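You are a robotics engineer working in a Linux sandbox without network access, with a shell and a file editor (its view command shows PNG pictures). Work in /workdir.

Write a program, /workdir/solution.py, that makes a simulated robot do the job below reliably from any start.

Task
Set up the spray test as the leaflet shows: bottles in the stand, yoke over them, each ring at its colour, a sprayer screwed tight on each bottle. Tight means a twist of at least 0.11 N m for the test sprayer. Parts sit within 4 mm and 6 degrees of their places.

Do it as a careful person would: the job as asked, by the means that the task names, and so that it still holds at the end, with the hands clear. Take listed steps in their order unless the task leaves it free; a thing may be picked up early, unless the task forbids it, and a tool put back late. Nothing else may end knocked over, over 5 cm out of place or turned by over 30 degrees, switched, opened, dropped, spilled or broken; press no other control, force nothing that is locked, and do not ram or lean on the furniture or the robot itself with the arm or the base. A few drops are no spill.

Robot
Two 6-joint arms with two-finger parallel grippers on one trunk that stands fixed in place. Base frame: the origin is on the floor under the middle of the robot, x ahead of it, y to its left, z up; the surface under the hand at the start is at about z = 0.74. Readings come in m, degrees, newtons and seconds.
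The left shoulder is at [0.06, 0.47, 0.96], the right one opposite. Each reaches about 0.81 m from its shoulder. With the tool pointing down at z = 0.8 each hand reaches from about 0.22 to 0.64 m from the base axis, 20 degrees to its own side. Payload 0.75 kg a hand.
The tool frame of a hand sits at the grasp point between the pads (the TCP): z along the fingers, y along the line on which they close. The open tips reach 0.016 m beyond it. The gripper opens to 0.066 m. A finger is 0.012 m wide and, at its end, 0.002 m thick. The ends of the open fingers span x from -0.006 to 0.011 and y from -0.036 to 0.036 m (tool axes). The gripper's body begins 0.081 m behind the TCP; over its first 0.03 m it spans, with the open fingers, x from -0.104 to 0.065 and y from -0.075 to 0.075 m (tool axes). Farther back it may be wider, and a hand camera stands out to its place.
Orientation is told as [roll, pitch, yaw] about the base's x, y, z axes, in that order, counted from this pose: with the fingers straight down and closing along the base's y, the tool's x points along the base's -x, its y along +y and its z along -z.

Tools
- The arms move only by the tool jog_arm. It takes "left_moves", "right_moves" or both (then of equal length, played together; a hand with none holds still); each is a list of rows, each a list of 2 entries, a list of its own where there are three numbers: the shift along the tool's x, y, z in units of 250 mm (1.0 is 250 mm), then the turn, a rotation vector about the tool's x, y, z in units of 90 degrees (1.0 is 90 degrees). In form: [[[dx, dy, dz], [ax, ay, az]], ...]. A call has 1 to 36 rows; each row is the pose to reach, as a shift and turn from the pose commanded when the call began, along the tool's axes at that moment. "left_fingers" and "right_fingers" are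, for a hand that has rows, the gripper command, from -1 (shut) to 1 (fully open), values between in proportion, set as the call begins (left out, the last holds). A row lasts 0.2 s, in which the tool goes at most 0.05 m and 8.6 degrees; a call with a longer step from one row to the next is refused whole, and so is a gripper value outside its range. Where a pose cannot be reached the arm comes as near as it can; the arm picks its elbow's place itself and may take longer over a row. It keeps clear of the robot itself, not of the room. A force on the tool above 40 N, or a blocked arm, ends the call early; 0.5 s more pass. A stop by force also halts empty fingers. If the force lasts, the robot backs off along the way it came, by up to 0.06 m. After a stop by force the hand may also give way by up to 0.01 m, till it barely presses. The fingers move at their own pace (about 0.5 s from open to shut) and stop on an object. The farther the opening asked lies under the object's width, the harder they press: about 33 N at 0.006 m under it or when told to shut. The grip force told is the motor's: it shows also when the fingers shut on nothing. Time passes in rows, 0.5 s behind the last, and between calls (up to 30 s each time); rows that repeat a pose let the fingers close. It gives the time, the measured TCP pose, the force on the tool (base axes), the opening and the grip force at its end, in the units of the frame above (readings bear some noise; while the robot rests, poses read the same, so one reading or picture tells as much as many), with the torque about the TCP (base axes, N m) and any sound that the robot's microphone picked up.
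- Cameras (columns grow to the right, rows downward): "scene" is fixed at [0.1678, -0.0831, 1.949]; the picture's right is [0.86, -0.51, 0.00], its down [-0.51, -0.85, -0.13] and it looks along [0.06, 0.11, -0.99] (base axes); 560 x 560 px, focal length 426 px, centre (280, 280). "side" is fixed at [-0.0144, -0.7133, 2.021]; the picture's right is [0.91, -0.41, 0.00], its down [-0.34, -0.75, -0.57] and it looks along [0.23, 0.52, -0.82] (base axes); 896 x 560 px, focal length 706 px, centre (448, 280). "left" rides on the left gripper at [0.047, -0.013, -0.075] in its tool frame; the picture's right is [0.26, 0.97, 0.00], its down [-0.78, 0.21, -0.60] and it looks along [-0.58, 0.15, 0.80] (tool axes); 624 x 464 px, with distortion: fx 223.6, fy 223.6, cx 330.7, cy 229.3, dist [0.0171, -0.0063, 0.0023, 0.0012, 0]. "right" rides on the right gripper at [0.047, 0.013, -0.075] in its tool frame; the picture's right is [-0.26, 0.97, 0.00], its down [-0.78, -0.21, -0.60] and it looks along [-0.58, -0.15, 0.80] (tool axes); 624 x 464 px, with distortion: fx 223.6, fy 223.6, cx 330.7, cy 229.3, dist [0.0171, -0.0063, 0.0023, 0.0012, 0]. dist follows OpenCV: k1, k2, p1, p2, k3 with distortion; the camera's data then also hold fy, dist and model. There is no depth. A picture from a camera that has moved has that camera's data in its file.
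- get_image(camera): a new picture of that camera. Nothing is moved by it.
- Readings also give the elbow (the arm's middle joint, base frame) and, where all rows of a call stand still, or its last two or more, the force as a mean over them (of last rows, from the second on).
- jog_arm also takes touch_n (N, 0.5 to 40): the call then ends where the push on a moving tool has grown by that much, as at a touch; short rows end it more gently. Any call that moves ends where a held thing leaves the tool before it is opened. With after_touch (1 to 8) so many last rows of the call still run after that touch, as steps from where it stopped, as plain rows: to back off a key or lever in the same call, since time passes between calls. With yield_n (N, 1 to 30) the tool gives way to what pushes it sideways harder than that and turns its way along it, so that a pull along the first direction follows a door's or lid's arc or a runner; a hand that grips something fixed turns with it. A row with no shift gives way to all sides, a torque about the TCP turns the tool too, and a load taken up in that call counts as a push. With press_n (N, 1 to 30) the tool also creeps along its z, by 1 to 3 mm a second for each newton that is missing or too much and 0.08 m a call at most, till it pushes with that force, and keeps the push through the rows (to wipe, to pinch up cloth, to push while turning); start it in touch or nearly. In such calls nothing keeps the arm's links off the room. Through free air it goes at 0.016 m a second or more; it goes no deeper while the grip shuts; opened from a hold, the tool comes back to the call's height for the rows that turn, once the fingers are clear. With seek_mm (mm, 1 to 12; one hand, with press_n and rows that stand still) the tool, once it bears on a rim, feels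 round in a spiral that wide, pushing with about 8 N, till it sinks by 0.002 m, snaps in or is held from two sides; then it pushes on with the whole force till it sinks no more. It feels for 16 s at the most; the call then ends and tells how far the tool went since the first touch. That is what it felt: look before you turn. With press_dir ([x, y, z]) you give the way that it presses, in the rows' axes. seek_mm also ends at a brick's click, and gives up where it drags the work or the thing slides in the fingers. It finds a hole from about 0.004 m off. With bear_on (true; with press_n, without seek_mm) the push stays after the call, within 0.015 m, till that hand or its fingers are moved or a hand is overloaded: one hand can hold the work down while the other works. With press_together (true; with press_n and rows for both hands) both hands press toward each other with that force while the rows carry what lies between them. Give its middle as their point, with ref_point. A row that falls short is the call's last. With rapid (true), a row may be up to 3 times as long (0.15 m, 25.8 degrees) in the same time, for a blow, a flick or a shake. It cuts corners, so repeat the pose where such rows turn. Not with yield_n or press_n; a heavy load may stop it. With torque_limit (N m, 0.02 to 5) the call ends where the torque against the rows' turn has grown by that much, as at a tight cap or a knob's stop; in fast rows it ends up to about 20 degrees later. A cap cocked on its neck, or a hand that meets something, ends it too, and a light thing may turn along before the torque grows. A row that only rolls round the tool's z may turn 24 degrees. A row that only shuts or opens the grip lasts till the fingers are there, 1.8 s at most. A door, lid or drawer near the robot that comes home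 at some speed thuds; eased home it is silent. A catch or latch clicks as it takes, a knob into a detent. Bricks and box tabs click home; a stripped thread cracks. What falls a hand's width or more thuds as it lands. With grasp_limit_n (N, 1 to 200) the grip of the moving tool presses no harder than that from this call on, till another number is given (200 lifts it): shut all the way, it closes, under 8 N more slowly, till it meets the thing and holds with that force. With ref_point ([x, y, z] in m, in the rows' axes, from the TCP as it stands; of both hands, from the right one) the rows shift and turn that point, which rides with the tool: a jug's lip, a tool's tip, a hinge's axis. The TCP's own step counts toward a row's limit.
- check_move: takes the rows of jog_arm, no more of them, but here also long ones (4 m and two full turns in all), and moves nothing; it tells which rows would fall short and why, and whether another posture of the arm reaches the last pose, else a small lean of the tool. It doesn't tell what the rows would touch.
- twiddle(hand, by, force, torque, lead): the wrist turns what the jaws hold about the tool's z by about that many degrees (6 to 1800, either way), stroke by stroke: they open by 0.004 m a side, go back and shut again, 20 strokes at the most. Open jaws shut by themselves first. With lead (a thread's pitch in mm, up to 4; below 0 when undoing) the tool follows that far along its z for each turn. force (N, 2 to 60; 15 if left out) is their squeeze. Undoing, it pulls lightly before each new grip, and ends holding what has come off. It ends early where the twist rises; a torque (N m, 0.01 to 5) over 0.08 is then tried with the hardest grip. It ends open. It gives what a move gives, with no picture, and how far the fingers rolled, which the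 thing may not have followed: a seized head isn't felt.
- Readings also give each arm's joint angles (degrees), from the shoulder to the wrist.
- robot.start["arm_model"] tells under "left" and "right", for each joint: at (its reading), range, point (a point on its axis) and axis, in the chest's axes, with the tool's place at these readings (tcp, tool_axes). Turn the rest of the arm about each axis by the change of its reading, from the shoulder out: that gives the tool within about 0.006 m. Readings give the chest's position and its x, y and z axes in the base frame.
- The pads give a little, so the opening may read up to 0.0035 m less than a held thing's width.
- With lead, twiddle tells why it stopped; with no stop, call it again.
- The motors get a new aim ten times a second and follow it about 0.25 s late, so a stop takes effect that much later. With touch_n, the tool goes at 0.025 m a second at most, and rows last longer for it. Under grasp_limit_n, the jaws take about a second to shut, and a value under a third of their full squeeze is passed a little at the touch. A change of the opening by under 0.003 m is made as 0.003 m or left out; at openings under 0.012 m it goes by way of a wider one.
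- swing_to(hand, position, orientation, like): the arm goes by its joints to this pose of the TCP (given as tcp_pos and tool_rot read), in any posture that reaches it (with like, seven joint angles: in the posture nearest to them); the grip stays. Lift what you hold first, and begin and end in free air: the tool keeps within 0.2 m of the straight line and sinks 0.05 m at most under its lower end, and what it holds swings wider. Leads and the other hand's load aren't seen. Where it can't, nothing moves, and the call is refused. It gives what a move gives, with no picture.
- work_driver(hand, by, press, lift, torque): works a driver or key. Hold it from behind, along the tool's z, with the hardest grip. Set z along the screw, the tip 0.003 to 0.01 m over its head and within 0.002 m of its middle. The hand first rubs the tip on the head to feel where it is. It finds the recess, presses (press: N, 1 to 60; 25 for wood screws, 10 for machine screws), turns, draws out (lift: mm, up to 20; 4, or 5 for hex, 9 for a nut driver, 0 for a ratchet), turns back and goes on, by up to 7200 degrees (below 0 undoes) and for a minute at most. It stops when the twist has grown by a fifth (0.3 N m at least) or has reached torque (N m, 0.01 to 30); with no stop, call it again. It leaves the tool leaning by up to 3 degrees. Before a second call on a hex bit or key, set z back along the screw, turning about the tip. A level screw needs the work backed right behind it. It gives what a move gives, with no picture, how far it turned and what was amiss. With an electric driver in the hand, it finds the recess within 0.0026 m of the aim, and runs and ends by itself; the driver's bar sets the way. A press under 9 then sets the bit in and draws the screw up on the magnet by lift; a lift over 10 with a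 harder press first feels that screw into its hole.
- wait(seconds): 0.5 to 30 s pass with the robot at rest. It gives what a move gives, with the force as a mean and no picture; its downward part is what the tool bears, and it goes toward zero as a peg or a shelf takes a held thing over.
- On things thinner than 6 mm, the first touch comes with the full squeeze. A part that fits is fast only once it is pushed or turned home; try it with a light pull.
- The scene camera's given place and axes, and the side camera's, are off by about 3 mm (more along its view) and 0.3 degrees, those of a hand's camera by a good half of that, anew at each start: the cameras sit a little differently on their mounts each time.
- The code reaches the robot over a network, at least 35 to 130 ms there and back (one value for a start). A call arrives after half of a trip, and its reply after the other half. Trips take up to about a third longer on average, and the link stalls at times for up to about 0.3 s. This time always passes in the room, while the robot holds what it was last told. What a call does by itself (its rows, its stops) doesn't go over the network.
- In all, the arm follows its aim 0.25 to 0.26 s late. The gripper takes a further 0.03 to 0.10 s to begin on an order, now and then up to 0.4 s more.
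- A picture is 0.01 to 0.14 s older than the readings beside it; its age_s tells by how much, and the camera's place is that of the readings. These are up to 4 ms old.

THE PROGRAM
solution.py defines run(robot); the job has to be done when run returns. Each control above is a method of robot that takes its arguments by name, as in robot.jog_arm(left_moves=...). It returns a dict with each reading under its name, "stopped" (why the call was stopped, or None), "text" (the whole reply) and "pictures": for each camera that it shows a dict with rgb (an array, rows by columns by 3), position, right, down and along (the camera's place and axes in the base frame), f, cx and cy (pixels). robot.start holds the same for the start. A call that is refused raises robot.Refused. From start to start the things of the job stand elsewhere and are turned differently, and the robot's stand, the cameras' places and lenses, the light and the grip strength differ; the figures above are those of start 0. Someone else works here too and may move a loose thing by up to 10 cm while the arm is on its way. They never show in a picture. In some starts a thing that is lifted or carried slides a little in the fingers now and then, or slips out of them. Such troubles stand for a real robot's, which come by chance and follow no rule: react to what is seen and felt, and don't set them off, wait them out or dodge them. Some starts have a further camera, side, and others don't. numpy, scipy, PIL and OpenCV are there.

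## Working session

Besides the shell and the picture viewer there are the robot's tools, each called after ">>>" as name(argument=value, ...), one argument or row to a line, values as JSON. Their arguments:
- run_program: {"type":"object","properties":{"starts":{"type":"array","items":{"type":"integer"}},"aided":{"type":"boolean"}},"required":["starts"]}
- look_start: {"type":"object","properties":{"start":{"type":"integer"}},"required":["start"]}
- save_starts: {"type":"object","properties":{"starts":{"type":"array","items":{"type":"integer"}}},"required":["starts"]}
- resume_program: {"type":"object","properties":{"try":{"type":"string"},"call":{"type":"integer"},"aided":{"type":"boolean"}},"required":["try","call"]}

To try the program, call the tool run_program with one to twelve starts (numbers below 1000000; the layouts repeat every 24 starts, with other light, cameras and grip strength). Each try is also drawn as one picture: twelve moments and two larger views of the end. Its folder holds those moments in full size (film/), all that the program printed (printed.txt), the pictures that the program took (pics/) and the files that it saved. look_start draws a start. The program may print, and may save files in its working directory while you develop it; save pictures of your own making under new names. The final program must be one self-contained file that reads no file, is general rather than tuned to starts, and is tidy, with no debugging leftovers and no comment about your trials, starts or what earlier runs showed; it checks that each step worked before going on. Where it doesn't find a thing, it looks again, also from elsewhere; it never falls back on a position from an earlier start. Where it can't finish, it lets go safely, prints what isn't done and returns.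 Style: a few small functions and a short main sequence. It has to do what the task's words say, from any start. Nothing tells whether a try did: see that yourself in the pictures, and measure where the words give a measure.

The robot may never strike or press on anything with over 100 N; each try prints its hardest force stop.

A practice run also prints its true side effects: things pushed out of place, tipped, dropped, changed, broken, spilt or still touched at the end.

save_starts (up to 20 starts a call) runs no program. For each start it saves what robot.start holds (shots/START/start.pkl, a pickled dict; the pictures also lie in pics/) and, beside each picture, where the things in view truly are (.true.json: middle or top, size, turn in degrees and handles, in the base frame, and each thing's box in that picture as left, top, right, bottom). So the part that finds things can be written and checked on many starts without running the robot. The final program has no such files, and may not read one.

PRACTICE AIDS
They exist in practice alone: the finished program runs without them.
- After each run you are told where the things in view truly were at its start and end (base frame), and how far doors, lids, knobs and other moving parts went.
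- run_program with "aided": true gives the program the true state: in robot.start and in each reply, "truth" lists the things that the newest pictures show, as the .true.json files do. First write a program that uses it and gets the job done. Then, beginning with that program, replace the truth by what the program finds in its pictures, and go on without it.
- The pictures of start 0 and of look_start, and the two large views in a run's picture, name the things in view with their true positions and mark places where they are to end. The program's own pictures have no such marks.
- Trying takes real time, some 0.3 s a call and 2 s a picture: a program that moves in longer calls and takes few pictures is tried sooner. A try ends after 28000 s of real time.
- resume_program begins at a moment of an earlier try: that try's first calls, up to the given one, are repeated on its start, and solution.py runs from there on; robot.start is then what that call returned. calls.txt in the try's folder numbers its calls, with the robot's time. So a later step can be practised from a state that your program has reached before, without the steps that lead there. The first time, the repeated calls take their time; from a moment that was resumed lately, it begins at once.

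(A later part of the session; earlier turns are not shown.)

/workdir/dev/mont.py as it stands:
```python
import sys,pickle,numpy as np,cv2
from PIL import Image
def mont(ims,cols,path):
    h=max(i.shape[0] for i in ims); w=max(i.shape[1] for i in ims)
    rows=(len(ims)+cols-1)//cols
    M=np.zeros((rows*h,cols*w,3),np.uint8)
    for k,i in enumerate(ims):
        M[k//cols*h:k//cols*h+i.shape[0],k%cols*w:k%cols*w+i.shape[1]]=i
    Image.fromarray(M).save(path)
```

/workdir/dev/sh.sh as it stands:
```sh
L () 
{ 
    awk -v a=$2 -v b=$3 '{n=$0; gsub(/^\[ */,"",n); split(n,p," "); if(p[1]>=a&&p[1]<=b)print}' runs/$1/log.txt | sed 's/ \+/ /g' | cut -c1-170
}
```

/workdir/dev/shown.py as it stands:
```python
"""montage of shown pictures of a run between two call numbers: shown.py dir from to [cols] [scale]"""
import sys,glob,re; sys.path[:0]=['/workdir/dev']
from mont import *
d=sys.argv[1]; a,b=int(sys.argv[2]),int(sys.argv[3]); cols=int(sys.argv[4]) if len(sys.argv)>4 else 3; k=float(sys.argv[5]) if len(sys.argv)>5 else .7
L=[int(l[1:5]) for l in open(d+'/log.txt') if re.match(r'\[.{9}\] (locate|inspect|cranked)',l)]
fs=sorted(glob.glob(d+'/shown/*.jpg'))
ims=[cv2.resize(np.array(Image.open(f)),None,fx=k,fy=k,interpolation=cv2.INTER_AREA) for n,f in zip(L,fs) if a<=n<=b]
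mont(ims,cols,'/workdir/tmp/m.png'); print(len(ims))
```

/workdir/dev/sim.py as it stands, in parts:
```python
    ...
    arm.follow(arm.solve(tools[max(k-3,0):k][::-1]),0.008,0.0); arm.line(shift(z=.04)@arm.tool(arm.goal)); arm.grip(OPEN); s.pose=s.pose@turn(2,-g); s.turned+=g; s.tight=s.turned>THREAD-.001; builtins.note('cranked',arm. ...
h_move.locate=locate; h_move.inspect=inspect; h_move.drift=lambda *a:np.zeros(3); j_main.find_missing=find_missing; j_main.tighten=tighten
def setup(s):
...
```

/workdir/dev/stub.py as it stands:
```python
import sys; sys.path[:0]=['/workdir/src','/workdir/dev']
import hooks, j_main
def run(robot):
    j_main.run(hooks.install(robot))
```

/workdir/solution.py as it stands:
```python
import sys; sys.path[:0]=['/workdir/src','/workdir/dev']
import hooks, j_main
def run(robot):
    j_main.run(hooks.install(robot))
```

```bash
cd /workdir; . dev/sh.sh; L 032_start141 300 345 | grep -v "feel miss"; echo; L 031_start34 835 905 | grep -v "feel miss\|drift"
```

```text
[ 302 668] inspect red ring share 0.85 count 94 width 35.6 slid [ 0.35 -0.23 -0.71 -0.57 -0.12 -0.48]
[ 302 668] lowered 0 [-0.24 0.51 3.76] [-0.04 -0.79 0.38]
[ 305 672] locate red ring share 0.82 count 89 [-0.58 0.99 0.32] [-1.07 -0.55 0.28]
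[ 305 672] === move sprayer ASIDE right grip 3 cost 14.7 tilt 10/15 [ 0.39 -0.31 0.76] [ 0.21 -0.14 0.76]
[ 309 692] locate sprayer share 0.74 count 265 [-0.7 0.85 -0.31] [ 0.1 -0.38 -0.05]
[ 313 700] shut 38.0 lift 0.10999999999999999
[ 315 704] inspect sprayer share 0.75 count 148 width 38.0 slid [-0.69 0.85 1.79 0.3 -1.69 0.09]
[ 315 704] deliver spot cost 12.0 [ 0.21 -0.14 0.76]
[ 319 718] inspect sprayer share 0.82 count 151 width 37.8 slid [ 3.14 0.28 1.63 0.2 -19.43 0.42]
[ 319 718] drift share 0.84 count 103 [-0.12 1.78 -0.16]
[ 319 718] offset [-0.12 1.78 -0.16] to mend [-7.45 0.7 -8.82] [ 0.5 -18.77 1.26]
[ 323 725] inspect sprayer share 0.84 count 147 width 38.0 slid [ 0.97 0.89 2.71 -0.1 -31.8 3.47]
[ 323 725] lowered 0 [ 2.93 1.28 15.09] [-1.61 31.28 -3.64]
[ 325 727] inspect sprayer share 0.84 count 147 width 38.0 slid [-0.04 0.03 0.3 0.26 -0.48 0.18]
[ 325 727] drift share 0.81 count 113 [-0.2 1.82 -0.67]
[ 325 727] offset [-0.2 1.82 -0.67] to mend [-3.99 0.94 0.59] [ 1.55 -31.51 3.61]
[ 326 729] setback the right arm was stopped: out of reach
[ 327 730] deliver spot cost 18.4 [ 0.24 -0.39 0.76]
[ 332 749] inspect sprayer share 0.78 count 145 width 37.8 slid [-0.2 0.03 0.1 -0.03 -0.27 -0.04]
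[ 332 749] drift share 0.00 count 0 [0. 0. 0.]
[ 332 749] offset [0. 0. 0.] to mend [ 0.91 -0.93 -0.16] [-0.12 -0.1 -0.1 ]
[ 336 754] inspect sprayer share 0.80 count 145 width 37.8 slid [ 0.05 0.09 -0.07 0.01 0.05 0.12]
[ 336 754] lowered 0 [-0.75 0.98 2.41] [-0.11 0.25 -0.03]
[ 339 758] locate sprayer share 0.74 count 214 [ 0.14 1. -0.67] [ 1.7 1.67 -1.18]
[ 339 758] === move green ring green right grip 0 cost 2.1 tilt 38/38 [ 0.46 -0.35 0.74] [0.29 0.18 0.84]
[ 343 768] locate green ring share 0.90 count 146 [ 0.42 -0.15 -0.43] [ 0.3 0.21 -0.06]

[ 836 1865] inspect sprayer share 0.81 count 211 width 30.2 slid [ 0.01 -1.21 -0.62 0.93 0.43 -1.02]
[ 836 1865] deliver goal cost 2.1 [0.33 0.13 0.86]
[ 840 1880] inspect sprayer share 0.75 count 193 width 30.2 slid [-0.14 -0.08 -0.08 -0.57 0.53 -0.34]
[ 840 1880] offset [0. 0.06 0.05] to mend [-1.14 -2.41 -8.96] [-0.19 0.1 -0.63]
[ 842 1885] lowered 0 [ 2.88 1.63 119.88] [ 2.07 -1.49 -0.01]
[ 843 1885] inspect sprayer share 0.83 count 192 width 30.2 slid [-1.09 -0.14 0.56 -0.08 4.74 -0.21]
[ 843 1885] offset [-0.06 -0. -0.1 ] to mend [-3.14 -2.21 -7.65] [ 1.35 -1.73 -0.33]
[ 845 1889] lowered 0 [ 3.32 1.02 119.53] [ 1.95 -1.6 -0.18]
[ 846 1889] inspect sprayer share 0.78 count 189 width 30.0 slid [-0.97 -0.1 0.22 -0.34 4.56 -0.04]
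[ 846 1889] offset [0. 0. 0.] to mend [-3.24 -1.72 -7.41] [ 1.16 -1.66 -0.42]
[ 848 1893] lowered 0 [ 0.99 1.5 101.69] [ 0.84 -0.53 0.1 ]
[ 850 1895] inspect sprayer share 0.78 count 173 width 30.0 slid [-1.04 -0.16 0.76 -0.67 4.45 -0.15]
[ 850 1895] offset [0. 0. 0.] to mend [-1.85 -2.72 4.8 ] [ 2.67 -2.75 -0.96]
[ 852 1900] lowered 0 [ 0.56 1.09 99.94] [ 0.64 -0.39 0.19]
[ 854 1902] inspect sprayer share 0.84 count 171 width 30.0 slid [-0.97 -0.15 -0.96 -1.02 5.39 0.73]
[ 854 1902] offset [ 0.2 -0.19 -0.21] to mend [ 0.79 -1.6 5.64] [ 2.96 -4.07 -1.56]
[ 856 1906] lowered 0 [ 0.43 -0.15 100.96] [ 0.65 -0.68 0.02]
[ 858 1909] deliver spot cost 8.2 [ 0.52 -0.44 0.76]
[ 862 1924] inspect sprayer share 0.85 count 198 width 30.2 slid [-0.56 -0.14 0.97 -0.08 4.24 -0.08]
[ 862 1924] offset [0. 0. 0.] to mend [1.25 0.61 2.49] [ 0.35 -4.38 1.41]
[ 866 1930] inspect sprayer share 0.85 count 198 width 30.2 slid [-0.04 -0.04 0.07 -0.01 0.01 0.03]
[ 866 1930] lowered 0 [0.53 0.04 3.35] [ 0.1 -0.24 -0.03]
[ 869 1934] locate sprayer share 0.73 count 334 [-3.27 3.55 -0.96] [ 0.36 1.44 -2.2 ]
[ 869 1934] === move sprayer green right grip 1 cost 5.3 tilt 26/70 [ 0.5 -0.44 0.76] [0.33 0.13 0.86]
[ 872 1941] locate sprayer share 0.70 count 322 [-0.06 -0.37 -0.16] [ 0.34 0.54 -0.15]
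[ 876 1949] shut 30.0 lift 0.02
[ 878 1951] inspect sprayer share 0.76 count 212 width 29.8 slid [-0.18 -0.28 -0.23 0.87 -0.36 -0.14]
[ 878 1951] deliver goal cost 4.1 [0.33 0.13 0.86]
[ 882 1967] inspect sprayer share 0.71 count 191 width 29.8 slid [ 0.23 0.17 -0.43 -0.27 0.18 -0.4 ]
[ 882 1967] offset [-0.29 0.86 0.03] to mend [ 0.31 -0.09 -5.27] [-0.2 0.07 -0.36]
[ 884 1971] lowered 0 [ -0.61 1.98 101.13] [ 0.44 -0.27 0.21]
[ 886 1973] inspect sprayer share 0.79 count 184 width 30.0 slid [-0.7 0.13 -0.06 0.07 4.52 -0.23]
[ 886 1973] offset [ 1.38 -0.53 -0.35] to mend [ 2.35 -1.27 2.85] [ 3.26 -2.65 -0.34]
[ 888 1978] lowered 0 [ 1.51 0.1 101.36] [ 0.72 -0.35 0.02]
[ 890 1980] inspect sprayer share 0.75 count 183 width 30.0 slid [-0.9 -0.17 0.34 0.61 4.94 0.46]
[ 890 1980] offset [-0.04 0.09 -0.05] to mend [-1.21 0.75 1.54] [ 2.76 -3.32 0.38]
[ 892 1984] lowered 0 [ -1.44 1.38 100.8 ] [ 0.69 -0.42 0. ]
[ 894 1986] inspect sprayer share 0.81 count 180 width 30.0 slid [-1.23 -0.05 0.48 -0.01 4.79 -0.04]
[ 894 1986] offset [0. 0. 0.] to mend [ 1.48 -2.25 -1.75] [ 2.69 -2.95 -0.33]
[ 896 1991] lowered 0 [ -2.12 0.82 101.35] [ 0.82 -0.23 -0.01]
[ 898 1993] inspect sprayer share 0.81 count 180 width 30.0 slid [-0.43 -0.12 0.33 0.4 2.55 -0.03]
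[ 898 1993] offset [0. 0. 0.] to mend [ 1.15 0.31 -2.19] [ 0.99 -1.37 0.63]
[ 900 1998] lowered 0 [ 0.56 0.31 101.37] [ 0.81 -0.75 -0.2 ]
[ 901 1999] deliver spot cost 10.4 [ 0.35 -0.44 0.76]
[ 905 2017] inspect sprayer share 0.88 count 195 width 30.0 slid [-0.96 0.14 0.16 0.74 3.78 0.18]
[ 905 2017] offset [0. 0. 0.] to mend [0.66 1.17 0.25] [-1.66 -3.25 1.2 ]
```

```bash
cd /workdir; export OMP_NUM_THREADS=1 OPENBLAS_NUM_THREADS=1; sed -i 's/h_move.drift=lambda \*a:np.zeros(3)/h_move.drift=lambda *a:np.zeros(3)/' dev/sim.py; (timeout 560 python dev/sim.py 18 21 4 > tmp/simA.txt 2>&1 &) ; timeout 560 python dev/sim.py 17 20 10 11 > tmp/simB.txt 2>&1; sleep 20; cat tmp/simA.txt tmp/simB.txt | cut -c1-500
```

```text
18 ok 26s calls 442  Bl:1.2 Bl:0.9 Bl:0.9 Bl:0.7 Yl:0.9 br:4.6~ bl:1.6 rr:2.9 !Sr4:10.1~ gr:2.5 !Sl4:8.2~ yr:1.9 Sl1:2.7@l24 Sr:2.2@r40@l32@r48@r48 Sl1:2.8@l0 Sr1:3.0@l24
21 ok 33s calls 420  Bl:0.7 Bl:0.7 Bl:0.8 Bl:0.8 Yl:0.7 br:19.5~ bl:2.0 rl:1.6 !Sr3:12.7~ gr:2.1 yr:1.8 Sr:3.1@l0 Sr2:4.6@l0 Sr1:6.6~ Sr1:3.0@l0 Sr3:10.0~ Sr1:2.8@l0
4 ok 36s calls 399  Bl:1.0 Bl:0.7 Bl:0.8 Bl:0.7 Yl:0.7 bl:4.0 rl:1.8 gr:2.2 !Sr1:6.6~ yr:1.7 Sl1:2.9@l8 Sr2:4.5@l24 Sr4:8.7~ [setback no clear way for the right arm]~ Sr1:3.0@l0 Sr4:8.7~ Sr1:2.9@l16
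17 ok 35s calls 411  Bl:1.0 Bl:0.7 Bl:0.7 Bl:0.7 !Sl:7.8~ Yl:0.7 !Sl4:7.7~ br:4.5~ bl:1.5 rl:1.5 gr:4.2~ gl:1.5 yr:1.8 Sl:1.6@l8 Sr:2.4@l16 Sl1:2.8@l0 Sr2:3.5@l0
20 ok 42s calls 401  Bl:2.2 Bl:1.2 Bl:1.3 Bl:1.0 Yl:1.3 br:2.1 rr:2.0 gr:1.9 yr:1.7 Sr2:7.8~ Sl2:5.2@r40@l32 Sr:1.9@r32 Sr:1.2@l16 Sr4:9.3~ Sr1:2.6@r8
10 ok 26s calls 366  Bl:1.0 Bl:0.7 Bl:0.8 Bl:0.8 Yl:0.7 br:3.5 rr:1.8 gr:2.0 yr:1.7 Sr1:6.6~ Sl1:3.1@l0 Sr:2.0@l16 Sr:1.9@l0 Sr2:3.4@l8
11 ok 21s calls 387  Bl:0.8 Bl:0.7 Bl:0.7 Bl:0.7 Yl:0.8 br:4.6~ bl:1.6 rl:1.5 gr:2.7 yr:1.8 Sl2:5.0@l0 Sr:1.8@l16 Sr1:3.1@l0 Sr1:5.3~ Sr1:2.7@l0
```

```bash
cd /workdir; export OMP_NUM_THREADS=1 OPENBLAS_NUM_THREADS=1; . dev/sh.sh; L 031_start34 740 1490 | grep -E "===|SETBACK|setback|INJ|cranked|deliver" | cut -c1-130 | head -70; python dev/shown.py runs/031_start34 878 900 3 0.7
```

```text
[ 758 1674] deliver goal cost 4.2 [0.33 0.13 0.86]
[ 781 1720] setback the right arm cannot go straight there
[ 782 1726] deliver back cost inf [ 0.29 -0.44 0.76]
[ 782 1726] setback the right arm cannot reach there
[ 782 1726] deliver back cost inf [ 0.29 -0.44 0.76]
[ 782 1726] setback the right arm cannot reach there
[ 782 1726] SETBACK the sprayer cannot be put down
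[ 805 1797] === move sprayer green right grip 4 cost 10.2 tilt 40/48 [ 0.19 -0.19 0.81] [ 0.32 -0.43 0.76]
[ 814 1821] deliver spot cost 7.4 [ 0.28 -0.4 0.76]
[ 825 1843] === move sprayer green right grip 1 cost 3.4 tilt 25/70 [ 0.27 -0.39 0.76] [0.33 0.13 0.86]
[ 836 1865] deliver goal cost 2.1 [0.33 0.13 0.86]
[ 858 1909] deliver spot cost 8.2 [ 0.52 -0.44 0.76]
[ 869 1934] === move sprayer green right grip 1 cost 5.3 tilt 26/70 [ 0.5 -0.44 0.76] [0.33 0.13 0.86]
[ 878 1951] deliver goal cost 4.1 [0.33 0.13 0.86]
[ 901 1999] deliver spot cost 10.4 [ 0.35 -0.44 0.76]
[ 912 2027] === move sprayer green right grip 1 cost 5.8 tilt 35/60 [ 0.34 -0.43 0.76] [0.33 0.13 0.86]
[ 921 2044] deliver goal cost 3.3 [0.33 0.13 0.86]
[ 942 2089] deliver spot cost 11.6 [ 0.35 -0.44 0.76]
[ 955 2119] === move sprayer green right grip 1 cost 9.4 tilt 35/60 [ 0.33 -0.43 0.76] [0.33 0.13 0.86]
[ 964 2140] deliver goal cost 4.7 [0.33 0.13 0.86]
[ 985 2182] deliver spot cost 12.5 [ 0.35 -0.44 0.76]
[ 999 2217] === move sprayer green right grip 1 cost 11.8 tilt 35/60 [ 0.33 -0.43 0.76] [0.33 0.13 0.86]
[1008 2239] deliver goal cost 6.9 [0.33 0.13 0.86]
[1037 2301] deliver spot cost 13.5 [ 0.29 -0.43 0.76]
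[1051 2332] === move sprayer green right grip 1 cost 9.4 tilt 35/60 [ 0.27 -0.42 0.76] [0.33 0.13 0.86]
[1060 2358] deliver goal cost 9.0 [0.33 0.13 0.86]
[1083 2412] deliver spot cost 14.6 [ 0.34 -0.44 0.76]
[1096 2446] === move sprayer green right grip 1 cost 9.8 tilt 35/60 [ 0.32 -0.42 0.76] [0.33 0.13 0.86]
[1105 2472] deliver goal cost 10.4 [0.33 0.13 0.86]
[1127 2522] deliver spot cost 15.6 [ 0.3 -0.44 0.76]
[1140 2555] === move sprayer green right grip 1 cost 13.4 tilt 35/60 [ 0.28 -0.43 0.76] [0.33 0.13 0.86]
[1149 2580] deliver goal cost 11.4 [0.33 0.13 0.86]
[1171 2629] deliver spot cost 16.6 [ 0.34 -0.44 0.76]
[1182 2662] === move sprayer green left grip 0 cost 14.8 tilt 4/15 [0.33 0.14 0.85] [0.33 0.13 0.86]
[1186 2684] SETBACK the sprayer is not where it should be
[1200 2715] === move sprayer green left grip 0 cost 14.8 tilt 16/15 [0.34 0.13 0.85] [0.33 0.13 0.86]
[1209 2743] deliver goal cost 0.4 [0.33 0.13 0.86]
[1210 2745] !! INJECTED drop sprayer [0.34 0.12 0.97]
[1213 2749] setback injected: the held thing left the tool
[1214 2750] SETBACK injected: the held thing left the tool
[1297 2991] === move sprayer green left grip 1 cost 7.0 tilt 50/40 [0.4 0.11 0.91] [0.42 0.37 0.76]
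[1302 3022] SETBACK the sprayer is not where it should be
[1315 3054] === move sprayer green left grip 1 cost 7.2 tilt 66/25 [0.4 0.12 0.91] [0.43 0.4 0.76]
[1326 3089] deliver spot cost 5.8 [0.48 0.36 0.76]
[1338 3115] === move sprayer green left grip 1 cost 2.9 tilt 19/80 [0.5 0.37 0.76] [0.33 0.13 0.86]
[1347 3136] deliver goal cost 1.7 [0.33 0.13 0.86]
[1407 3256] cranked 102 True share 0.64 gone 455 turned 452 lean 0.9 [ 0.02 0.69 -3.62]
[1407 3256] === move sprayer yellow right grip 1 cost 3.1 tilt 19/80 [ 0.33 -0.43 0.76] [0.33 0.02 0.86]
[1417 3280] deliver goal cost 1.7 [0.33 0.02 0.86]
[1470 3394] cranked 99 True share 0.89 gone 440 turned 442 lean 0.6 [-0.17 0.66 -2.73]
[1489 3438] cranked 13 True share 0.73 gone 10 turned 10 lean 0.3 [ 0. -1.19 -0.13]
6
```

View /workdir/tmp/m.png

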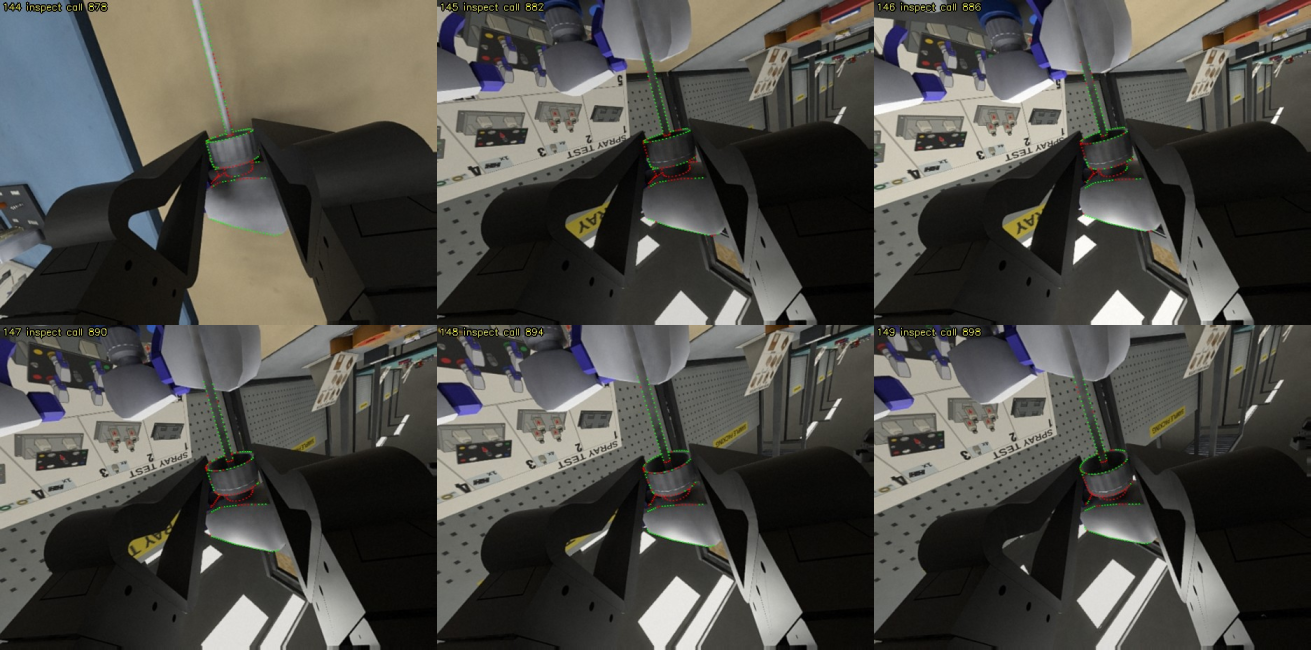

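```bash
cd /workdir; cp dev/stub.py solution.py; free -m
```

```text
               total        used        free      shared  buff/cache   available
Mem:            3984         368        3298          13         575        3615
Swap:              0           0           0
```

>>> run_program(
  starts=[144,145,146,148,149,151,156,160,162,166],
)

```text
start 144: the program ran to its end; ended at 1277 s after 591 calls; force stops 0; side effects: none; picture: runs/033_start144/film.png
truly, at the start (base frame, m): neck yoke middle [0.543, 0.369, 0.76], turned -83.0 degrees; square test bottle middle [0.407, 0.558, 0.797], turned 69.0 degrees; blue lane ring middle [0.262, -0.268, 0.745], turned 11.0 degrees; square test bottle middle [0.396, 0.468, 0.797], turned -125.0 degrees; red lane ring middle [0.254, -0.092, 0.745], turned -78.0 degrees; square test bottle middle [0.292, 0.379, 0.797], turned 176.0 degrees; green lane ring middle [0.279, -0.402, 0.745], turned -151.0 degrees; square test bottle middle [0.315, 0.261, 0.797], turned -98.0 degrees; yellow lane ring middle [0.247, -0.189, 0.745], turned -94.0 degrees; test sprayer middle [0.31, -0.095, 0.757], turned 37.0 degrees; test sprayer middle [0.357, -0.133, 0.775], turned -119.0 degrees; test sprayer middle [0.413, -0.253, 0.837], turned -90.0 degrees; test sprayer middle [0.294, -0.303, 0.757], turned 28.0 degrees; leaflet middle [0.653, 0.016, 0.873], turned -87.0 degrees
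truly, at the end (base frame, m): neck yoke middle [0.39, 0.079, 0.853], turned -90.0 degrees; square test bottle middle [0.336, 0.026, 0.807], turned -2.0 degrees; blue lane ring middle [0.444, 0.133, 0.844], turned 170.0 degrees; square test bottle middle [0.444, 0.134, 0.807], turned 178.0 degrees; red lane ring middle [0.444, 0.026, 0.844], turned -168.0 degrees; square test bottle middle [0.336, 0.134, 0.807], turned 179.0 degrees; green lane ring middle [0.336, 0.133, 0.844], turned 112.0 degrees; yellow lane ring middle [0.336, 0.025, 0.844], turned 20.0 degrees; test sprayer middle [0.334, 0.127, 0.837], turned -16.0 degrees; test sprayer middle [0.444, 0.141, 0.837], turned 177.0 degrees; test sprayer middle [0.438, 0.03, 0.837], turned -128.0 degrees; test sprayer middle [0.342, 0.023, 0.837], turned 61.0 degrees
The spray test is set up.

start 145: the program ran to its end; ended at 1181 s after 545 calls; force stops 0; side effects: none; picture: runs/033_start145/film.png
truly, at the start (base frame, m): neck yoke middle [0.526, 0.31, 0.76], turned 7.0 degrees; square test bottle middle [0.259, 0.47, 0.797], turned -88.0 degrees; blue lane ring middle [0.253, -0.375, 0.745], turned 126.0 degrees; square test bottle middle [0.295, 0.398, 0.797], turned -40.0 degrees; red lane ring middle [0.273, -0.197, 0.745], turned -145.0 degrees; square test bottle middle [0.296, 0.235, 0.797], turned -58.0 degrees; green lane ring middle [0.334, -0.451, 0.745], turned -24.0 degrees; square test bottle middle [0.281, 0.135, 0.797], turned 30.0 degrees; yellow lane ring middle [0.28, -0.268, 0.745], turned 175.0 degrees; test sprayer middle [0.463, -0.146, 0.755], turned 75.0 degrees; test sprayer middle [0.507, -0.28, 0.757], turned -63.0 degrees; test sprayer middle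 [0.413, -0.353, 0.837], turned -90.0 degrees; test sprayer middle [0.413, -0.409, 0.837], turned -90.0 degrees
truly, at the end (base frame, m): neck yoke middle [0.391, -0.02, 0.853], turned -90.0 degrees; square test bottle middle [0.336, 0.034, 0.807], turned 178.0 degrees; blue lane ring middle [0.445, 0.034, 0.844], turned -70.0 degrees; square test bottle middle [0.336, -0.074, 0.807], turned 178.0 degrees; red lane ring middle [0.444, -0.073, 0.844], turned -159.0 degrees; green lane ring middle [0.337, 0.034, 0.844], turned -62.0 degrees; square test bottle middle [0.444, -0.074, 0.807], turned -2.0 degrees; yellow lane ring middle [0.337, -0.074, 0.844], turned -175.0 degrees; test sprayer middle [0.338, -0.067, 0.837], turned 163.0 degrees; test sprayer middle [0.339, 0.041, 0.837], turned 156.0 degrees; test sprayer middle [0.439, 0.038, 0.837], turned -129.0 degrees; test sprayer middle [0.439, -0.069, 0.837], turned -136.0 degrees
Setback: the fingers do not get beside the sprayer
The spray test is set up.

start 146: the program ran to its end; ended at 1261 s after 599 calls; force stops 0; side effects: none; picture: runs/033_start146/film.png
truly, at the start (base frame, m): neck yoke middle [0.501, 0.356, 0.76], turned -179.0 degrees; square test bottle middle [0.234, 0.49, 0.797], turned 128.0 degrees; blue lane ring middle [0.237, -0.334, 0.745], turned -61.0 degrees; square test bottle middle [0.264, 0.409, 0.797], turned -100.0 degrees; red lane ring middle [0.295, -0.229, 0.745], turned 92.0 degrees; square test bottle middle [0.32, 0.309, 0.797], turned -55.0 degrees; green lane ring middle [0.241, -0.5, 0.745], turned -59.0 degrees; square test bottle middle [0.242, 0.199, 0.797], turned -71.0 degrees; yellow lane ring middle [0.222, -0.191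, 0.745], turned 53.0 degrees; test sprayer middle [0.245, -0.21, 0.757], turned 54.0 degrees; test sprayer middle [0.449, -0.266, 0.754], turned 0.0 degrees; test sprayer middle [0.363, -0.303, 0.837], turned -90.0 degrees; test sprayer middle [0.247, -0.404, 0.756], turned -42.0 degrees; leaflet middle [0.664, 0.01, 0.873], turned -97.0 degrees
truly, at the end (base frame, m): neck yoke middle [0.34, 0.029, 0.853], turned -90.0 degrees; square test bottle middle [0.286, 0.084, 0.807], turned 89.0 degrees; blue lane ring middle [0.394, 0.083, 0.844], turned -131.0 degrees; square test bottle middle [0.286, -0.024, 0.807], turned 178.0 degrees; red lane ring middle [0.394, -0.024, 0.844], turned -174.0 degrees; square test bottle middle [0.395, 0.084, 0.807], turned -91.0 degrees; green lane ring middle [0.286, 0.083, 0.844], turned 154.0 degrees; square test bottle middle [0.394, -0.024, 0.807], turned -91.0 degrees; yellow lane ring middle [0.286, -0.025, 0.844], turned -44.0 degrees; test sprayer middle [0.294, 0.083, 0.837], turned 79.0 degrees; test sprayer middle [0.293, -0.026, 0.837], turned 70.0 degrees; test sprayer middle [0.39, 0.089, 0.837], turned -143.0 degrees; test sprayer middle [0.392, -0.018, 0.837], turned -160.0 degrees
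The spray test is set up.

start 148: the program ran to its end; ended at 1249 s after 594 calls; force stops 0; side effects: none; picture: runs/033_start148/film.png
truly, at the start (base frame, m): neck yoke middle [0.502, 0.366, 0.76], turned -90.0 degrees; square test bottle middle [0.394, 0.559, 0.797], turned -140.0 degrees; blue lane ring middle [0.345, -0.171, 0.745], turned -68.0 degrees; square test bottle middle [0.35, 0.46, 0.797], turned -59.0 degrees; red lane ring middle [0.293, -0.061, 0.745], turned -162.0 degrees; square test bottle middle [0.334, 0.34, 0.797], turned -114.0 degrees; green lane ring middle [0.35, -0.442, 0.745], turned -97.0 degrees; square test bottle middle [0.313, 0.257, 0.797], turned -68.0 degrees; yellow lane ring middle [0.283, -0.247, 0.745], turned -74.0 degrees; test sprayer middle [0.531, -0.068, 0.761], turned -85.0 degrees; test sprayer middle [0.292, -0.212, 0.769], turned -11.0 degrees; test sprayer middle [0.472, -0.256, 0.769], turned 33.0 degrees; test sprayer middle [0.361, -0.349, 0.757], turned 76.0 degrees
truly, at the end (base frame, m): neck yoke middle [0.441, 0.08, 0.853], turned -90.0 degrees; square test bottle middle [0.494, 0.134, 0.807], turned 178.0 degrees; blue lane ring middle [0.495, 0.133, 0.844], turned 36.0 degrees; square test bottle middle [0.386, 0.134, 0.807], turned -92.0 degrees; red lane ring middle [0.494, 0.026, 0.844], turned -176.0 degrees; square test bottle middle [0.386, 0.026, 0.807], turned 178.0 degrees; green lane ring middle [0.387, 0.134, 0.844], turned -145.0 degrees; square test bottle middle [0.494, 0.026, 0.807], turned -2.0 degrees; yellow lane ring middle [0.387, 0.026, 0.844], turned 66.0 degrees; test sprayer middle [0.393, 0.136, 0.837], turned 103.0 degrees; test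 sprayer middle [0.49, 0.128, 0.837], turned -39.0 degrees; test sprayer middle [0.386, 0.033, 0.837], turned 176.0 degrees; test sprayer middle [0.496, 0.033, 0.837], turned 163.0 degrees
The spray test is set up.

start 149: the program ran to its end; ended at 1302 s after 614 calls; force stops 0; side effects: none; picture: runs/033_start149/film.png
truly, at the start (base frame, m): neck yoke middle [0.551, 0.223, 0.76], turned -94.0 degrees; square test bottle middle [0.456, 0.411, 0.797], turned -85.0 degrees; blue lane ring middle [0.364, -0.455, 0.745], turned -90.0 degrees; square test bottle middle [0.38, 0.216, 0.797], turned -112.0 degrees; red lane ring middle [0.353, -0.199, 0.745], turned -54.0 degrees; square test bottle middle [0.357, 0.129, 0.797], turned 69.0 degrees; green lane ring middle [0.398, -0.512, 0.745], turned -98.0 degrees; square test bottle middle [0.363, 0.044, 0.797], turned 75.0 degrees; yellow lane ring middle [0.399, -0.349, 0.745], turned -58.0 degrees; test sprayer middle [0.534, -0.291, 0.757], turned -63.0 degrees; test sprayer middle [0.421, -0.357, 0.774], turned -149.0 degrees; test sprayer middle [0.513, -0.453, 0.837], turned -90.0 degrees; test sprayer middle [0.467, -0.543, 0.754], turned -171.0 degrees
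truly, at the end (base frame, m): neck yoke middle [0.491, -0.119, 0.853], turned -90.0 degrees; square test bottle middle [0.436, -0.066, 0.807], turned 88.0 degrees; blue lane ring middle [0.544, -0.066, 0.844], turned 54.0 degrees; square test bottle middle [0.436, -0.174, 0.807], turned 178.0 degrees; red lane ring middle [0.544, -0.173, 0.844], turned -25.0 degrees; square test bottle middle [0.543, -0.066, 0.807], turned -1.0 degrees; green lane ring middle [0.436, -0.065, 0.844], turned -43.0 degrees; square test bottle middle [0.544, -0.174, 0.807], turned 87.0 degrees; yellow lane ring middle [0.436, -0.173, 0.844], turned -55.0 degrees; test sprayer middle [0.549, -0.169, 0.837], turned 138.0 degrees; test sprayer middle [0.442, -0.069, 0.837], turned 65.0 degrees; test sprayer middle [0.539, -0.061, 0.837], turned -143.0 degrees; test sprayer middle [0.437, -0.167, 0.837], turned 169.0 degrees
Setback: the right arm was stopped: stopped in row 27 (right hand): the held thing left the tool; the commanded pose is now the measured one
The spray test is set up.

start 151: the program ran to its end; ended at 1279 s after 612 calls; force stops 0; side effects: none; picture: runs/033_start151/film.png
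truly, at the start (base frame, m): neck yoke middle [0.49, 0.33, 0.76], turned -90.0 degrees; square test bottle middle [0.302, 0.462, 0.797], turned -100.0 degrees; blue lane ring middle [0.31, -0.299, 0.745], turned 168.0 degrees; square test bottle middle [0.335, 0.377, 0.797], turned -91.0 degrees; red lane ring middle [0.312, -0.108, 0.745], turned -62.0 degrees; square test bottle middle [0.366, 0.31, 0.797], turned 177.0 degrees; green lane ring middle [0.398, -0.374, 0.745], turned -13.0 degrees; square test bottle middle [0.306, 0.236, 0.797], turned -17.0 degrees; yellow lane ring middle [0.412, -0.254, 0.745], turned 15.0 degrees; test sprayer middle [0.421, -0.141, 0.757], turned 25.0 degrees; test sprayer middle [0.558, -0.172, 0.753], turned -21.0 degrees; test sprayer middle [0.463, -0.303, 0.837], turned -90.0 degrees; test sprayer middle [0.565, -0.384, 0.757], turned 117.0 degrees; leaflet middle [0.719, 0.03, 0.873], turned -90.0 degrees
truly, at the end (base frame, m): neck yoke middle [0.441, 0.03, 0.853], turned -90.0 degrees; square test bottle middle [0.386, 0.084, 0.807], turned 178.0 degrees; blue lane ring middle [0.494, 0.084, 0.844], turned 111.0 degrees; square test bottle middle [0.386, -0.024, 0.807], turned -2.0 degrees; red lane ring middle [0.494, -0.023, 0.844], turned 5.0 degrees; square test bottle middle [0.494, 0.084, 0.807], turned 178.0 degrees; green lane ring middle [0.386, 0.084, 0.844], turned 81.0 degrees; square test bottle middle [0.494, -0.024, 0.807], turned 88.0 degrees; yellow lane ring middle [0.387, -0.024, 0.844], turned 58.0 degrees; test sprayer middle [0.381, 0.079, 0.837], turned -47.0 degrees; test sprayer middle [0.389, -0.017, 0.837], turned 155.0 degrees; test sprayer middle [0.491, 0.091, 0.837], turned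 -159.0 degrees; test sprayer middle [0.496, -0.017, 0.837], turned 158.0 degrees
Setback: the blue ring is not where it should be
Setback: the sprayer does not come tight
The spray test is set up.

start 156: the program ran to its end; ended at 1257 s after 601 calls; force stops 0; side effects: none; picture: runs/033_start156/film.png
truly, at the start (base frame, m): neck yoke middle [0.446, 0.262, 0.76], turned -80.0 degrees; square test bottle middle [0.267, 0.416, 0.797], turned -149.0 degrees; blue lane ring middle [0.255, -0.25, 0.745], turned -168.0 degrees; square test bottle middle [0.279, 0.342, 0.797], turned -112.0 degrees; red lane ring middle [0.276, -0.185, 0.745], turned -137.0 degrees; square test bottle middle [0.285, 0.223, 0.797], turned 163.0 degrees; green lane ring middle [0.281, -0.338, 0.745], turned 115.0 degrees; square test bottle middle [0.244, 0.143, 0.797], turned 165.0 degrees; yellow lane ring middle [0.32, -0.259, 0.745], turned 46.0 degrees; test sprayer middle [0.468, -0.135, 0.757], turned 9.0 degrees; test sprayer middle [0.53, -0.217, 0.757], turned -116.0 degrees; test sprayer middle [0.413, -0.353, 0.837], turned -90.0 degrees; test sprayer middle [0.506, -0.38, 0.757], turned 11.0 degrees; leaflet middle [0.669, -0.02, 0.873], turned -90.0 degrees
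truly, at the end (base frame, m): neck yoke middle [0.39, -0.021, 0.853], turned -90.0 degrees; square test bottle middle [0.336, 0.034, 0.807], turned 178.0 degrees; blue lane ring middle [0.443, 0.033, 0.844], turned 81.0 degrees; square test bottle middle [0.336, -0.074, 0.807], turned 178.0 degrees; red lane ring middle [0.443, -0.074, 0.844], turned -130.0 degrees; square test bottle middle [0.444, 0.034, 0.807], turned 178.0 degrees; green lane ring middle [0.336, 0.033, 0.844], turned -145.0 degrees; square test bottle middle [0.444, -0.074, 0.807], turned 88.0 degrees; yellow lane ring middle [0.335, -0.075, 0.844], turned 90.0 degrees; test sprayer middle [0.443, -0.067, 0.837], turned -167.0 degrees; test sprayer middle [0.343, 0.034, 0.837], turned 92.0 degrees; test sprayer middle [0.439, 0.038, 0.837], turned -129.0 degrees; test sprayer middle [0.341, -0.079, 0.837], turned 43.0 degrees
Setback: the right arm was stopped: stopped in row 5 (right hand): the held thing left the tool; the commanded pose is now the measured one
The spray test is set up.

start 160: the program ran to its end; ended at 1160 s after 548 calls; force stops 0; side effects: none; picture: runs/033_start160/film.png
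truly, at the start (base frame, m): neck yoke middle [0.555, 0.301, 0.76], turned -154.0 degrees; square test bottle middle [0.408, 0.475, 0.797], turned 39.0 degrees; blue lane ring middle [0.324, -0.322, 0.745], turned -117.0 degrees; square test bottle middle [0.306, 0.279, 0.797], turned -90.0 degrees; red lane ring middle [0.303, -0.179, 0.745], turned 58.0 degrees; square test bottle middle [0.371, 0.19, 0.797], turned -2.0 degrees; green lane ring middle [0.298, -0.417, 0.745], turned -98.0 degrees; square test bottle middle [0.476, 0.119, 0.797], turned 42.0 degrees; yellow lane ring middle [0.359, -0.248, 0.745], turned 84.0 degrees; test sprayer middle [0.537, -0.22, 0.757], turned 21.0 degrees; test sprayer middle [0.418, -0.287, 0.756], turned -179.0 degrees; test sprayer middle [0.548, -0.349, 0.754], turned -6.0 degrees; test sprayer middle [0.463, -0.459, 0.837], turned -90.0 degrees
truly, at the end (base frame, m): neck yoke middle [0.441, -0.07, 0.853], turned -90.0 degrees; square test bottle middle [0.386, -0.016, 0.807], turned -92.0 degrees; blue lane ring middle [0.494, -0.016, 0.844], turned 6.0 degrees; square test bottle middle [0.386, -0.124, 0.807], turned -2.0 degrees; red lane ring middle [0.494, -0.123, 0.844], turned 93.0 degrees; square test bottle middle [0.494, -0.016, 0.807], turned -92.0 degrees; green lane ring middle [0.387, -0.016, 0.844], turned -155.0 degrees; square test bottle middle [0.494, -0.124, 0.807], turned -3.0 degrees; yellow lane ring middle [0.387, -0.124, 0.844], turned 87.0 degrees; test sprayer middle [0.392, -0.019, 0.837], turned 60.0 degrees; test sprayer middle [0.389, -0.118, 0.837], turned 156.0 degrees; test sprayer middle [0.496, -0.117, 0.837], turned 163.0 degrees; test sprayer middle [0.489, -0.011, 0.837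], turned -137.0 degrees
The spray test is set up.

start 162: the program ran to its end; ended at 1416 s after 647 calls; force stops 0; side effects: none; picture: runs/033_start162/film.png
truly, at the start (base frame, m): neck yoke middle [0.559, 0.356, 0.76], turned -113.0 degrees; square test bottle middle [0.378, 0.495, 0.797], turned -26.0 degrees; blue lane ring middle [0.355, -0.286, 0.745], turned -40.0 degrees; square test bottle middle [0.378, 0.349, 0.797], turned -159.0 degrees; red lane ring middle [0.348, -0.082, 0.745], turned -120.0 degrees; square test bottle middle [0.378, 0.271, 0.797], turned 141.0 degrees; green lane ring middle [0.435, -0.404, 0.745], turned -58.0 degrees; square test bottle middle [0.351, 0.17, 0.797], turned -157.0 degrees; yellow lane ring middle [0.42, -0.22, 0.745], turned -91.0 degrees; test sprayer middle [0.403, -0.079, 0.757], turned -21.0 degrees; test sprayer middle [0.416, -0.199, 0.774], turned -36.0 degrees; test sprayer middle [0.513, -0.253, 0.837], turned -90.0 degrees; test sprayer middle [0.453, -0.359, 0.755], turned 175.0 degrees
truly, at the end (base frame, m): neck yoke middle [0.491, 0.08, 0.853], turned -90.0 degrees; square test bottle middle [0.436, 0.134, 0.807], turned -92.0 degrees; blue lane ring middle [0.545, 0.134, 0.844], turned 66.0 degrees; square test bottle middle [0.544, 0.134, 0.807], turned 178.0 degrees; red lane ring middle [0.545, 0.026, 0.844], turned -100.0 degrees; square test bottle middle [0.436, 0.026, 0.807], turned 88.0 degrees; green lane ring middle [0.436, 0.134, 0.844], turned -116.0 degrees; square test bottle middle [0.544, 0.026, 0.807], turned 88.0 degrees; yellow lane ring middle [0.437, 0.026, 0.844], turned 40.0 degrees; test sprayer middle [0.443, 0.136, 0.837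], turned 102.0 degrees; test sprayer middle [0.544, 0.127, 0.837], turned -2.0 degrees; test sprayer middle [0.539, 0.031, 0.837], turned -137.0 degrees; test sprayer middle [0.436, 0.033, 0.837], turned 178.0 degrees
Setback: the sprayer is not where it should be
The spray test is set up.

start 166: the program ran to its end; ended at 1483 s after 710 calls; force stops 0; side effects: none; picture: runs/033_start166/film.png
truly, at the start (base frame, m): neck yoke middle [0.542, 0.404, 0.76], turned -88.0 degrees; square test bottle middle [0.426, 0.602, 0.797], turned 85.0 degrees; square test bottle middle [0.378, 0.452, 0.797], turned 36.0 degrees; red lane ring middle [0.336, -0.142, 0.745], turned -3.0 degrees; square test bottle middle [0.365, 0.351, 0.797], turned -78.0 degrees; green lane ring middle [0.351, -0.331, 0.745], turned 159.0 degrees; square test bottle middle [0.383, 0.257, 0.797], turned -116.0 degrees; yellow lane ring middle [0.39, -0.187, 0.745], turned -90.0 degrees; test sprayer middle [0.43, -0.085, 0.766], turned -14.0 degrees; test sprayer middle [0.455, -0.145, 0.755], turned 179.0 degrees; test sprayer middle [0.613, -0.231, 0.757], turned 99.0 degrees; test sprayer middle [0.461, -0.316, 0.767], turned 144.0 degrees
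truly, at the end (base frame, m): neck yoke middle [0.49, 0.079, 0.853], turned -90.0 degrees; square test bottle middle [0.544, 0.134, 0.807], turned -1.0 degrees; blue lane ring middle [0.543, 0.134, 0.844], turned 96.0 degrees; square test bottle middle [0.436, 0.134, 0.807], turned -2.0 degrees; red lane ring middle [0.544, 0.026, 0.844], turned -85.0 degrees; square test bottle middle [0.436, 0.026, 0.807], turned -3.0 degrees; green lane ring middle [0.436, 0.133, 0.844], turned -54.0 degrees; square test bottle middle [0.544, 0.026, 0.807], turned 87.0 degrees; yellow lane ring middle [0.436, 0.025, 0.844], turned 35.0 degrees; test sprayer middle [0.546, 0.019, 0.837], turned 15.0 degrees; test sprayer middle [0.438, 0.141, 0.837], turned 164.0 degrees; test sprayer middle [0.443, 0.027, 0.837], turned 96.0 degrees; test sprayer middle [0.542, 0.127, 0.837], turned -10.0 degrees
Setback: the right arm was stopped: stopped in row 6 (right hand): the held thing left the tool; the commanded pose is now the measured one
Setback: the sprayer does not come tight
Setback: the sprayer does not come tight
The spray test is set up.
```

```bash
cd /workdir; for s in 144 145 146 148 149 151 156 160 162 166; do echo "-- $s"; grep -E "SETBACK|setback|cranked|!!|deliver (back)" runs/033_start$s/log.txt | sed 's/ \+/ /g' | cut -c1-140; done
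```

```text
-- 144
[ 373 828] cranked 102 True share 0.64 gone 460 turned 453 lean 0.2 [ 0.43 0.59 -4.2 ]
[ 440 969] cranked 104 True share 0.72 gone 460 turned 450 lean 0.2 [-0.81 0.73 -2.68]
[ 505 1095] cranked 101 True share 0.87 gone 450 turned 454 lean 1.2 [-0.34 -0.19 -2.37]
[ 590 1270] cranked 102 True share 0.83 gone 460 turned 451 lean 0.4 [ 0.05 -0.15 -3.83]
-- 145
[ 298 672] SETBACK the fingers do not get beside the sprayer
[ 350 779] cranked 103 True share 0.78 gone 460 turned 453 lean 0.1 [-0.79 0.35 -2.81]
[ 414 902] cranked 100 True share 0.61 gone 455 turned 451 lean 0.3 [-0.85 -0.09 -3.99]
[ 477 1034] cranked 101 True share 0.65 gone 455 turned 451 lean 0.3 [ 0.36 0.73 -3.91]
[ 544 1174] cranked 102 True share 0.69 gone 455 turned 451 lean 1.5 [-0.18 -0.31 -3.83]
-- 146
[ 355 764] cranked 105 True share 0.72 gone 460 turned 452 lean 0.9 [ 0.2 0.32 -3.6 ]
[ 417 886] cranked 100 True share 0.76 gone 460 turned 451 lean 0.3 [-0.26 0.19 -3.51]
[ 505 1067] cranked 101 True share 0.74 gone 460 turned 453 lean 1.0 [ 0.26 -0.52 -3.57]
[ 598 1254] cranked 99 True share 0.86 gone 450 turned 452 lean 0.8 [ 0.7 -0.52 -2.39]
-- 148
[ 344 717] cranked 99 True share 0.70 gone 445 turned 451 lean 0.6 [-0.38 -0.57 -3.86]
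[ 411 868] cranked 100 True share 0.69 gone 450 turned 453 lean 0.2 [ 0.15 0.16 -3.72]
[ 500 1054] cranked 100 True share 0.72 gone 460 turned 451 lean 0.8 [-0.15 0.18 -3.2 ]
[ 593 1243] cranked 102 True share 0.64 gone 450 turned 449 lean 0.3 [-0.02 0.32 -3.32]
-- 149
[ 219 510] !! call 219 stopped in row 27 (right hand): the held thing left the tool; the commanded pose is now the measured one
[ 219 510] !! call 219 stopped stopped in row 27 (right hand): the held thing left the tool; the commanded pose is now the measured one
[ 219 510] setback the right arm was stopped: stopped in row 27 (right hand): the held thing left the tool; the commanded pose is now the me
[ 220 510] SETBACK the right arm was stopped: stopped in row 27 (right hand): the held thing left the tool; the commanded pose is now the me
[ 402 860] cranked 104 True share 0.83 gone 440 turned 450 lean 1.6 [ 0.68 0.9 -4.35]
[ 465 986] cranked 101 True share 0.75 gone 450 turned 445 lean 0.7 [ 0.3 -0.44 -4.23]
[ 528 1126] cranked 99 True share 0.77 gone 440 turned 450 lean 0.7 [-0.57 -0.21 -3.5 ]
[ 613 1296] cranked 101 True share 0.70 gone 460 turned 450 lean 1.2 [ 0.58 -0.53 -4.38]
-- 151
[ 176 395] SETBACK the blue ring is not where it should be
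[ 340 728] cranked 104 True share 0.69 gone 455 turned 452 lean 0.6 [ 0.16 0.34 -3.28]
[ 419 879] cranked 108 False share 0.72 gone 485 turned 462 lean 1.2 [-0.34 0.19 -3.39]
[ 438 917] cranked 14 True share 0.80 gone 15 turned 9 lean 0.5 [-0.18 0.13 -0.74]
[ 438 917] SETBACK the sprayer does not come tight
[ 454 947] cranked 12 True share 0.79 gone 5 turned -0 lean 0.7 [-0.05 0.06 -1.03]
[ 526 1102] cranked 98 True share 0.83 gone 445 turned 452 lean 1.2 [-1.34 -2.32 -1.83]
[ 611 1272] cranked 102 True share 0.77 gone 460 turned 451 lean 0.7 [ 0.21 0.27 -3.76]
-- 156
[ 325 676] cranked 102 True share 0.72 gone 460 turned 452 lean 0.1 [-0.06 0.08 -2.32]
[ 336 702] !! call 336 stopped in row 5 (right hand): the held thing left the tool; the commanded pose is now the measured one
[ 336 702] !! call 336 stopped stopped in row 5 (right hand): the held thing left the tool; the commanded pose is now the measured one
[ 336 702] setback the right arm was stopped: stopped in row 5 (right hand): the held thing left the tool; the commanded pose is now the mea
[ 337 702] SETBACK the right arm was stopped: stopped in row 5 (right hand): the held thing left the tool; the commanded pose is now the mea
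[ 416 864] cranked 100 True share 0.70 gone 460 turned 451 lean 0.4 [ 0.67 0.26 -3.81]
[ 515 1070] cranked 100 True share 0.69 gone 460 turned 451 lean 1.1 [ 0.48 -0.71 -3.89]
[ 600 1251] cranked 98 True share 0.69 gone 450 turned 453 lean 0.3 [ 0.47 -0.58 -3.88]
-- 160
[ 329 712] cranked 101 True share 0.74 gone 455 turned 452 lean 0.0 [-0.29 0.2 -3.98]
[ 395 845] cranked 101 True share 0.74 gone 460 turned 452 lean 1.0 [ 0.44 -0.1 -4.25]
[ 477 1010] cranked 98 True share 0.77 gone 440 turned 450 lean 1.2 [-0.07 -0.04 -3.63]
[ 547 1153] cranked 102 True share 0.68 gone 460 turned 450 lean 1.2 [-0.02 -0.15 -3.34]
-- 162
[ 267 606] setback the sprayer is not where it should be
[ 267 606] SETBACK the sprayer is not where it should be
[ 414 923] cranked 100 True share 0.75 gone 435 turned 451 lean 1.3 [-0.19 -0.14 -3.93]
[ 458 1008] cranked 28 False share 0.78 gone 110 turned 113 lean 0.2 [-0.13 0.07 -1.52]
[ 492 1079] cranked 84 True share 0.82 gone 350 turned 326 lean 0.6 [-0.15 -0.43 -0.23]
[ 510 1114] cranked 16 True share 0.69 gone 20 turned 13 lean 0.3 [-0.75 0.27 0.76]
[ 576 1256] cranked 101 True share 0.67 gone 460 turned 451 lean 0.9 [-0.04 -0.06 -3.13]
[ 645 1406] cranked 103 True share 0.73 gone 450 turned 451 lean 0.0 [ 0.1 0.64 -2.81]
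-- 166
[ 367 776] cranked 100 True share 0.78 gone 440 turned 452 lean 0.7 [ 0.39 -0.05 -4.06]
[ 380 808] !! call 380 stopped in row 6 (right hand): the held thing left the tool; the commanded pose is now the measured one
[ 380 808] !! call 380 stopped stopped in row 6 (right hand): the held thing left the tool; the commanded pose is now the measured one
[ 380 808] setback the right arm was stopped: stopped in row 6 (right hand): the held thing left the tool; the commanded pose is now the mea
[ 381 809] SETBACK the right arm was stopped: stopped in row 6 (right hand): the held thing left the tool; the commanded pose is now the mea
[ 465 984] cranked 28 False share 0.75 gone 95 turned 91 lean 0.1 [ 0.2 -0.27 -0.95]
[ 484 1029] cranked 45 True share 0.93 gone 160 turned 150 lean 0.9 [ 1.01 -0.3 2.25]
[ 497 1052] cranked 15 True share 0.85 gone 10 turned 9 lean 1.1 [0.07 0.69 3.01]
[ 497 1052] SETBACK the sprayer does not come tight
[ 510 1076] cranked 15 True share 0.89 gone 5 turned 7 lean 2.0 [1.04 0.04 2.37]
[ 510 1076] SETBACK the sprayer does not come tight
[ 539 1131] cranked 58 True share 0.90 gone 205 turned 186 lean 1.4 [-1.72 1.1 0.84]
[ 558 1165] cranked 18 True share 0.74 gone 20 turned 1 lean 0.3 [ 0.41 -0.17 -0.47]
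[ 625 1304] cranked 102 True share 0.64 gone 460 turned 454 lean 0.6 [-0.31 0.16 -3.06]
[ 709 1476] cranked 100 True share 0.77 gone 460 turned 450 lean 0.5 [ 0.29 -0.29 -3.79]
```

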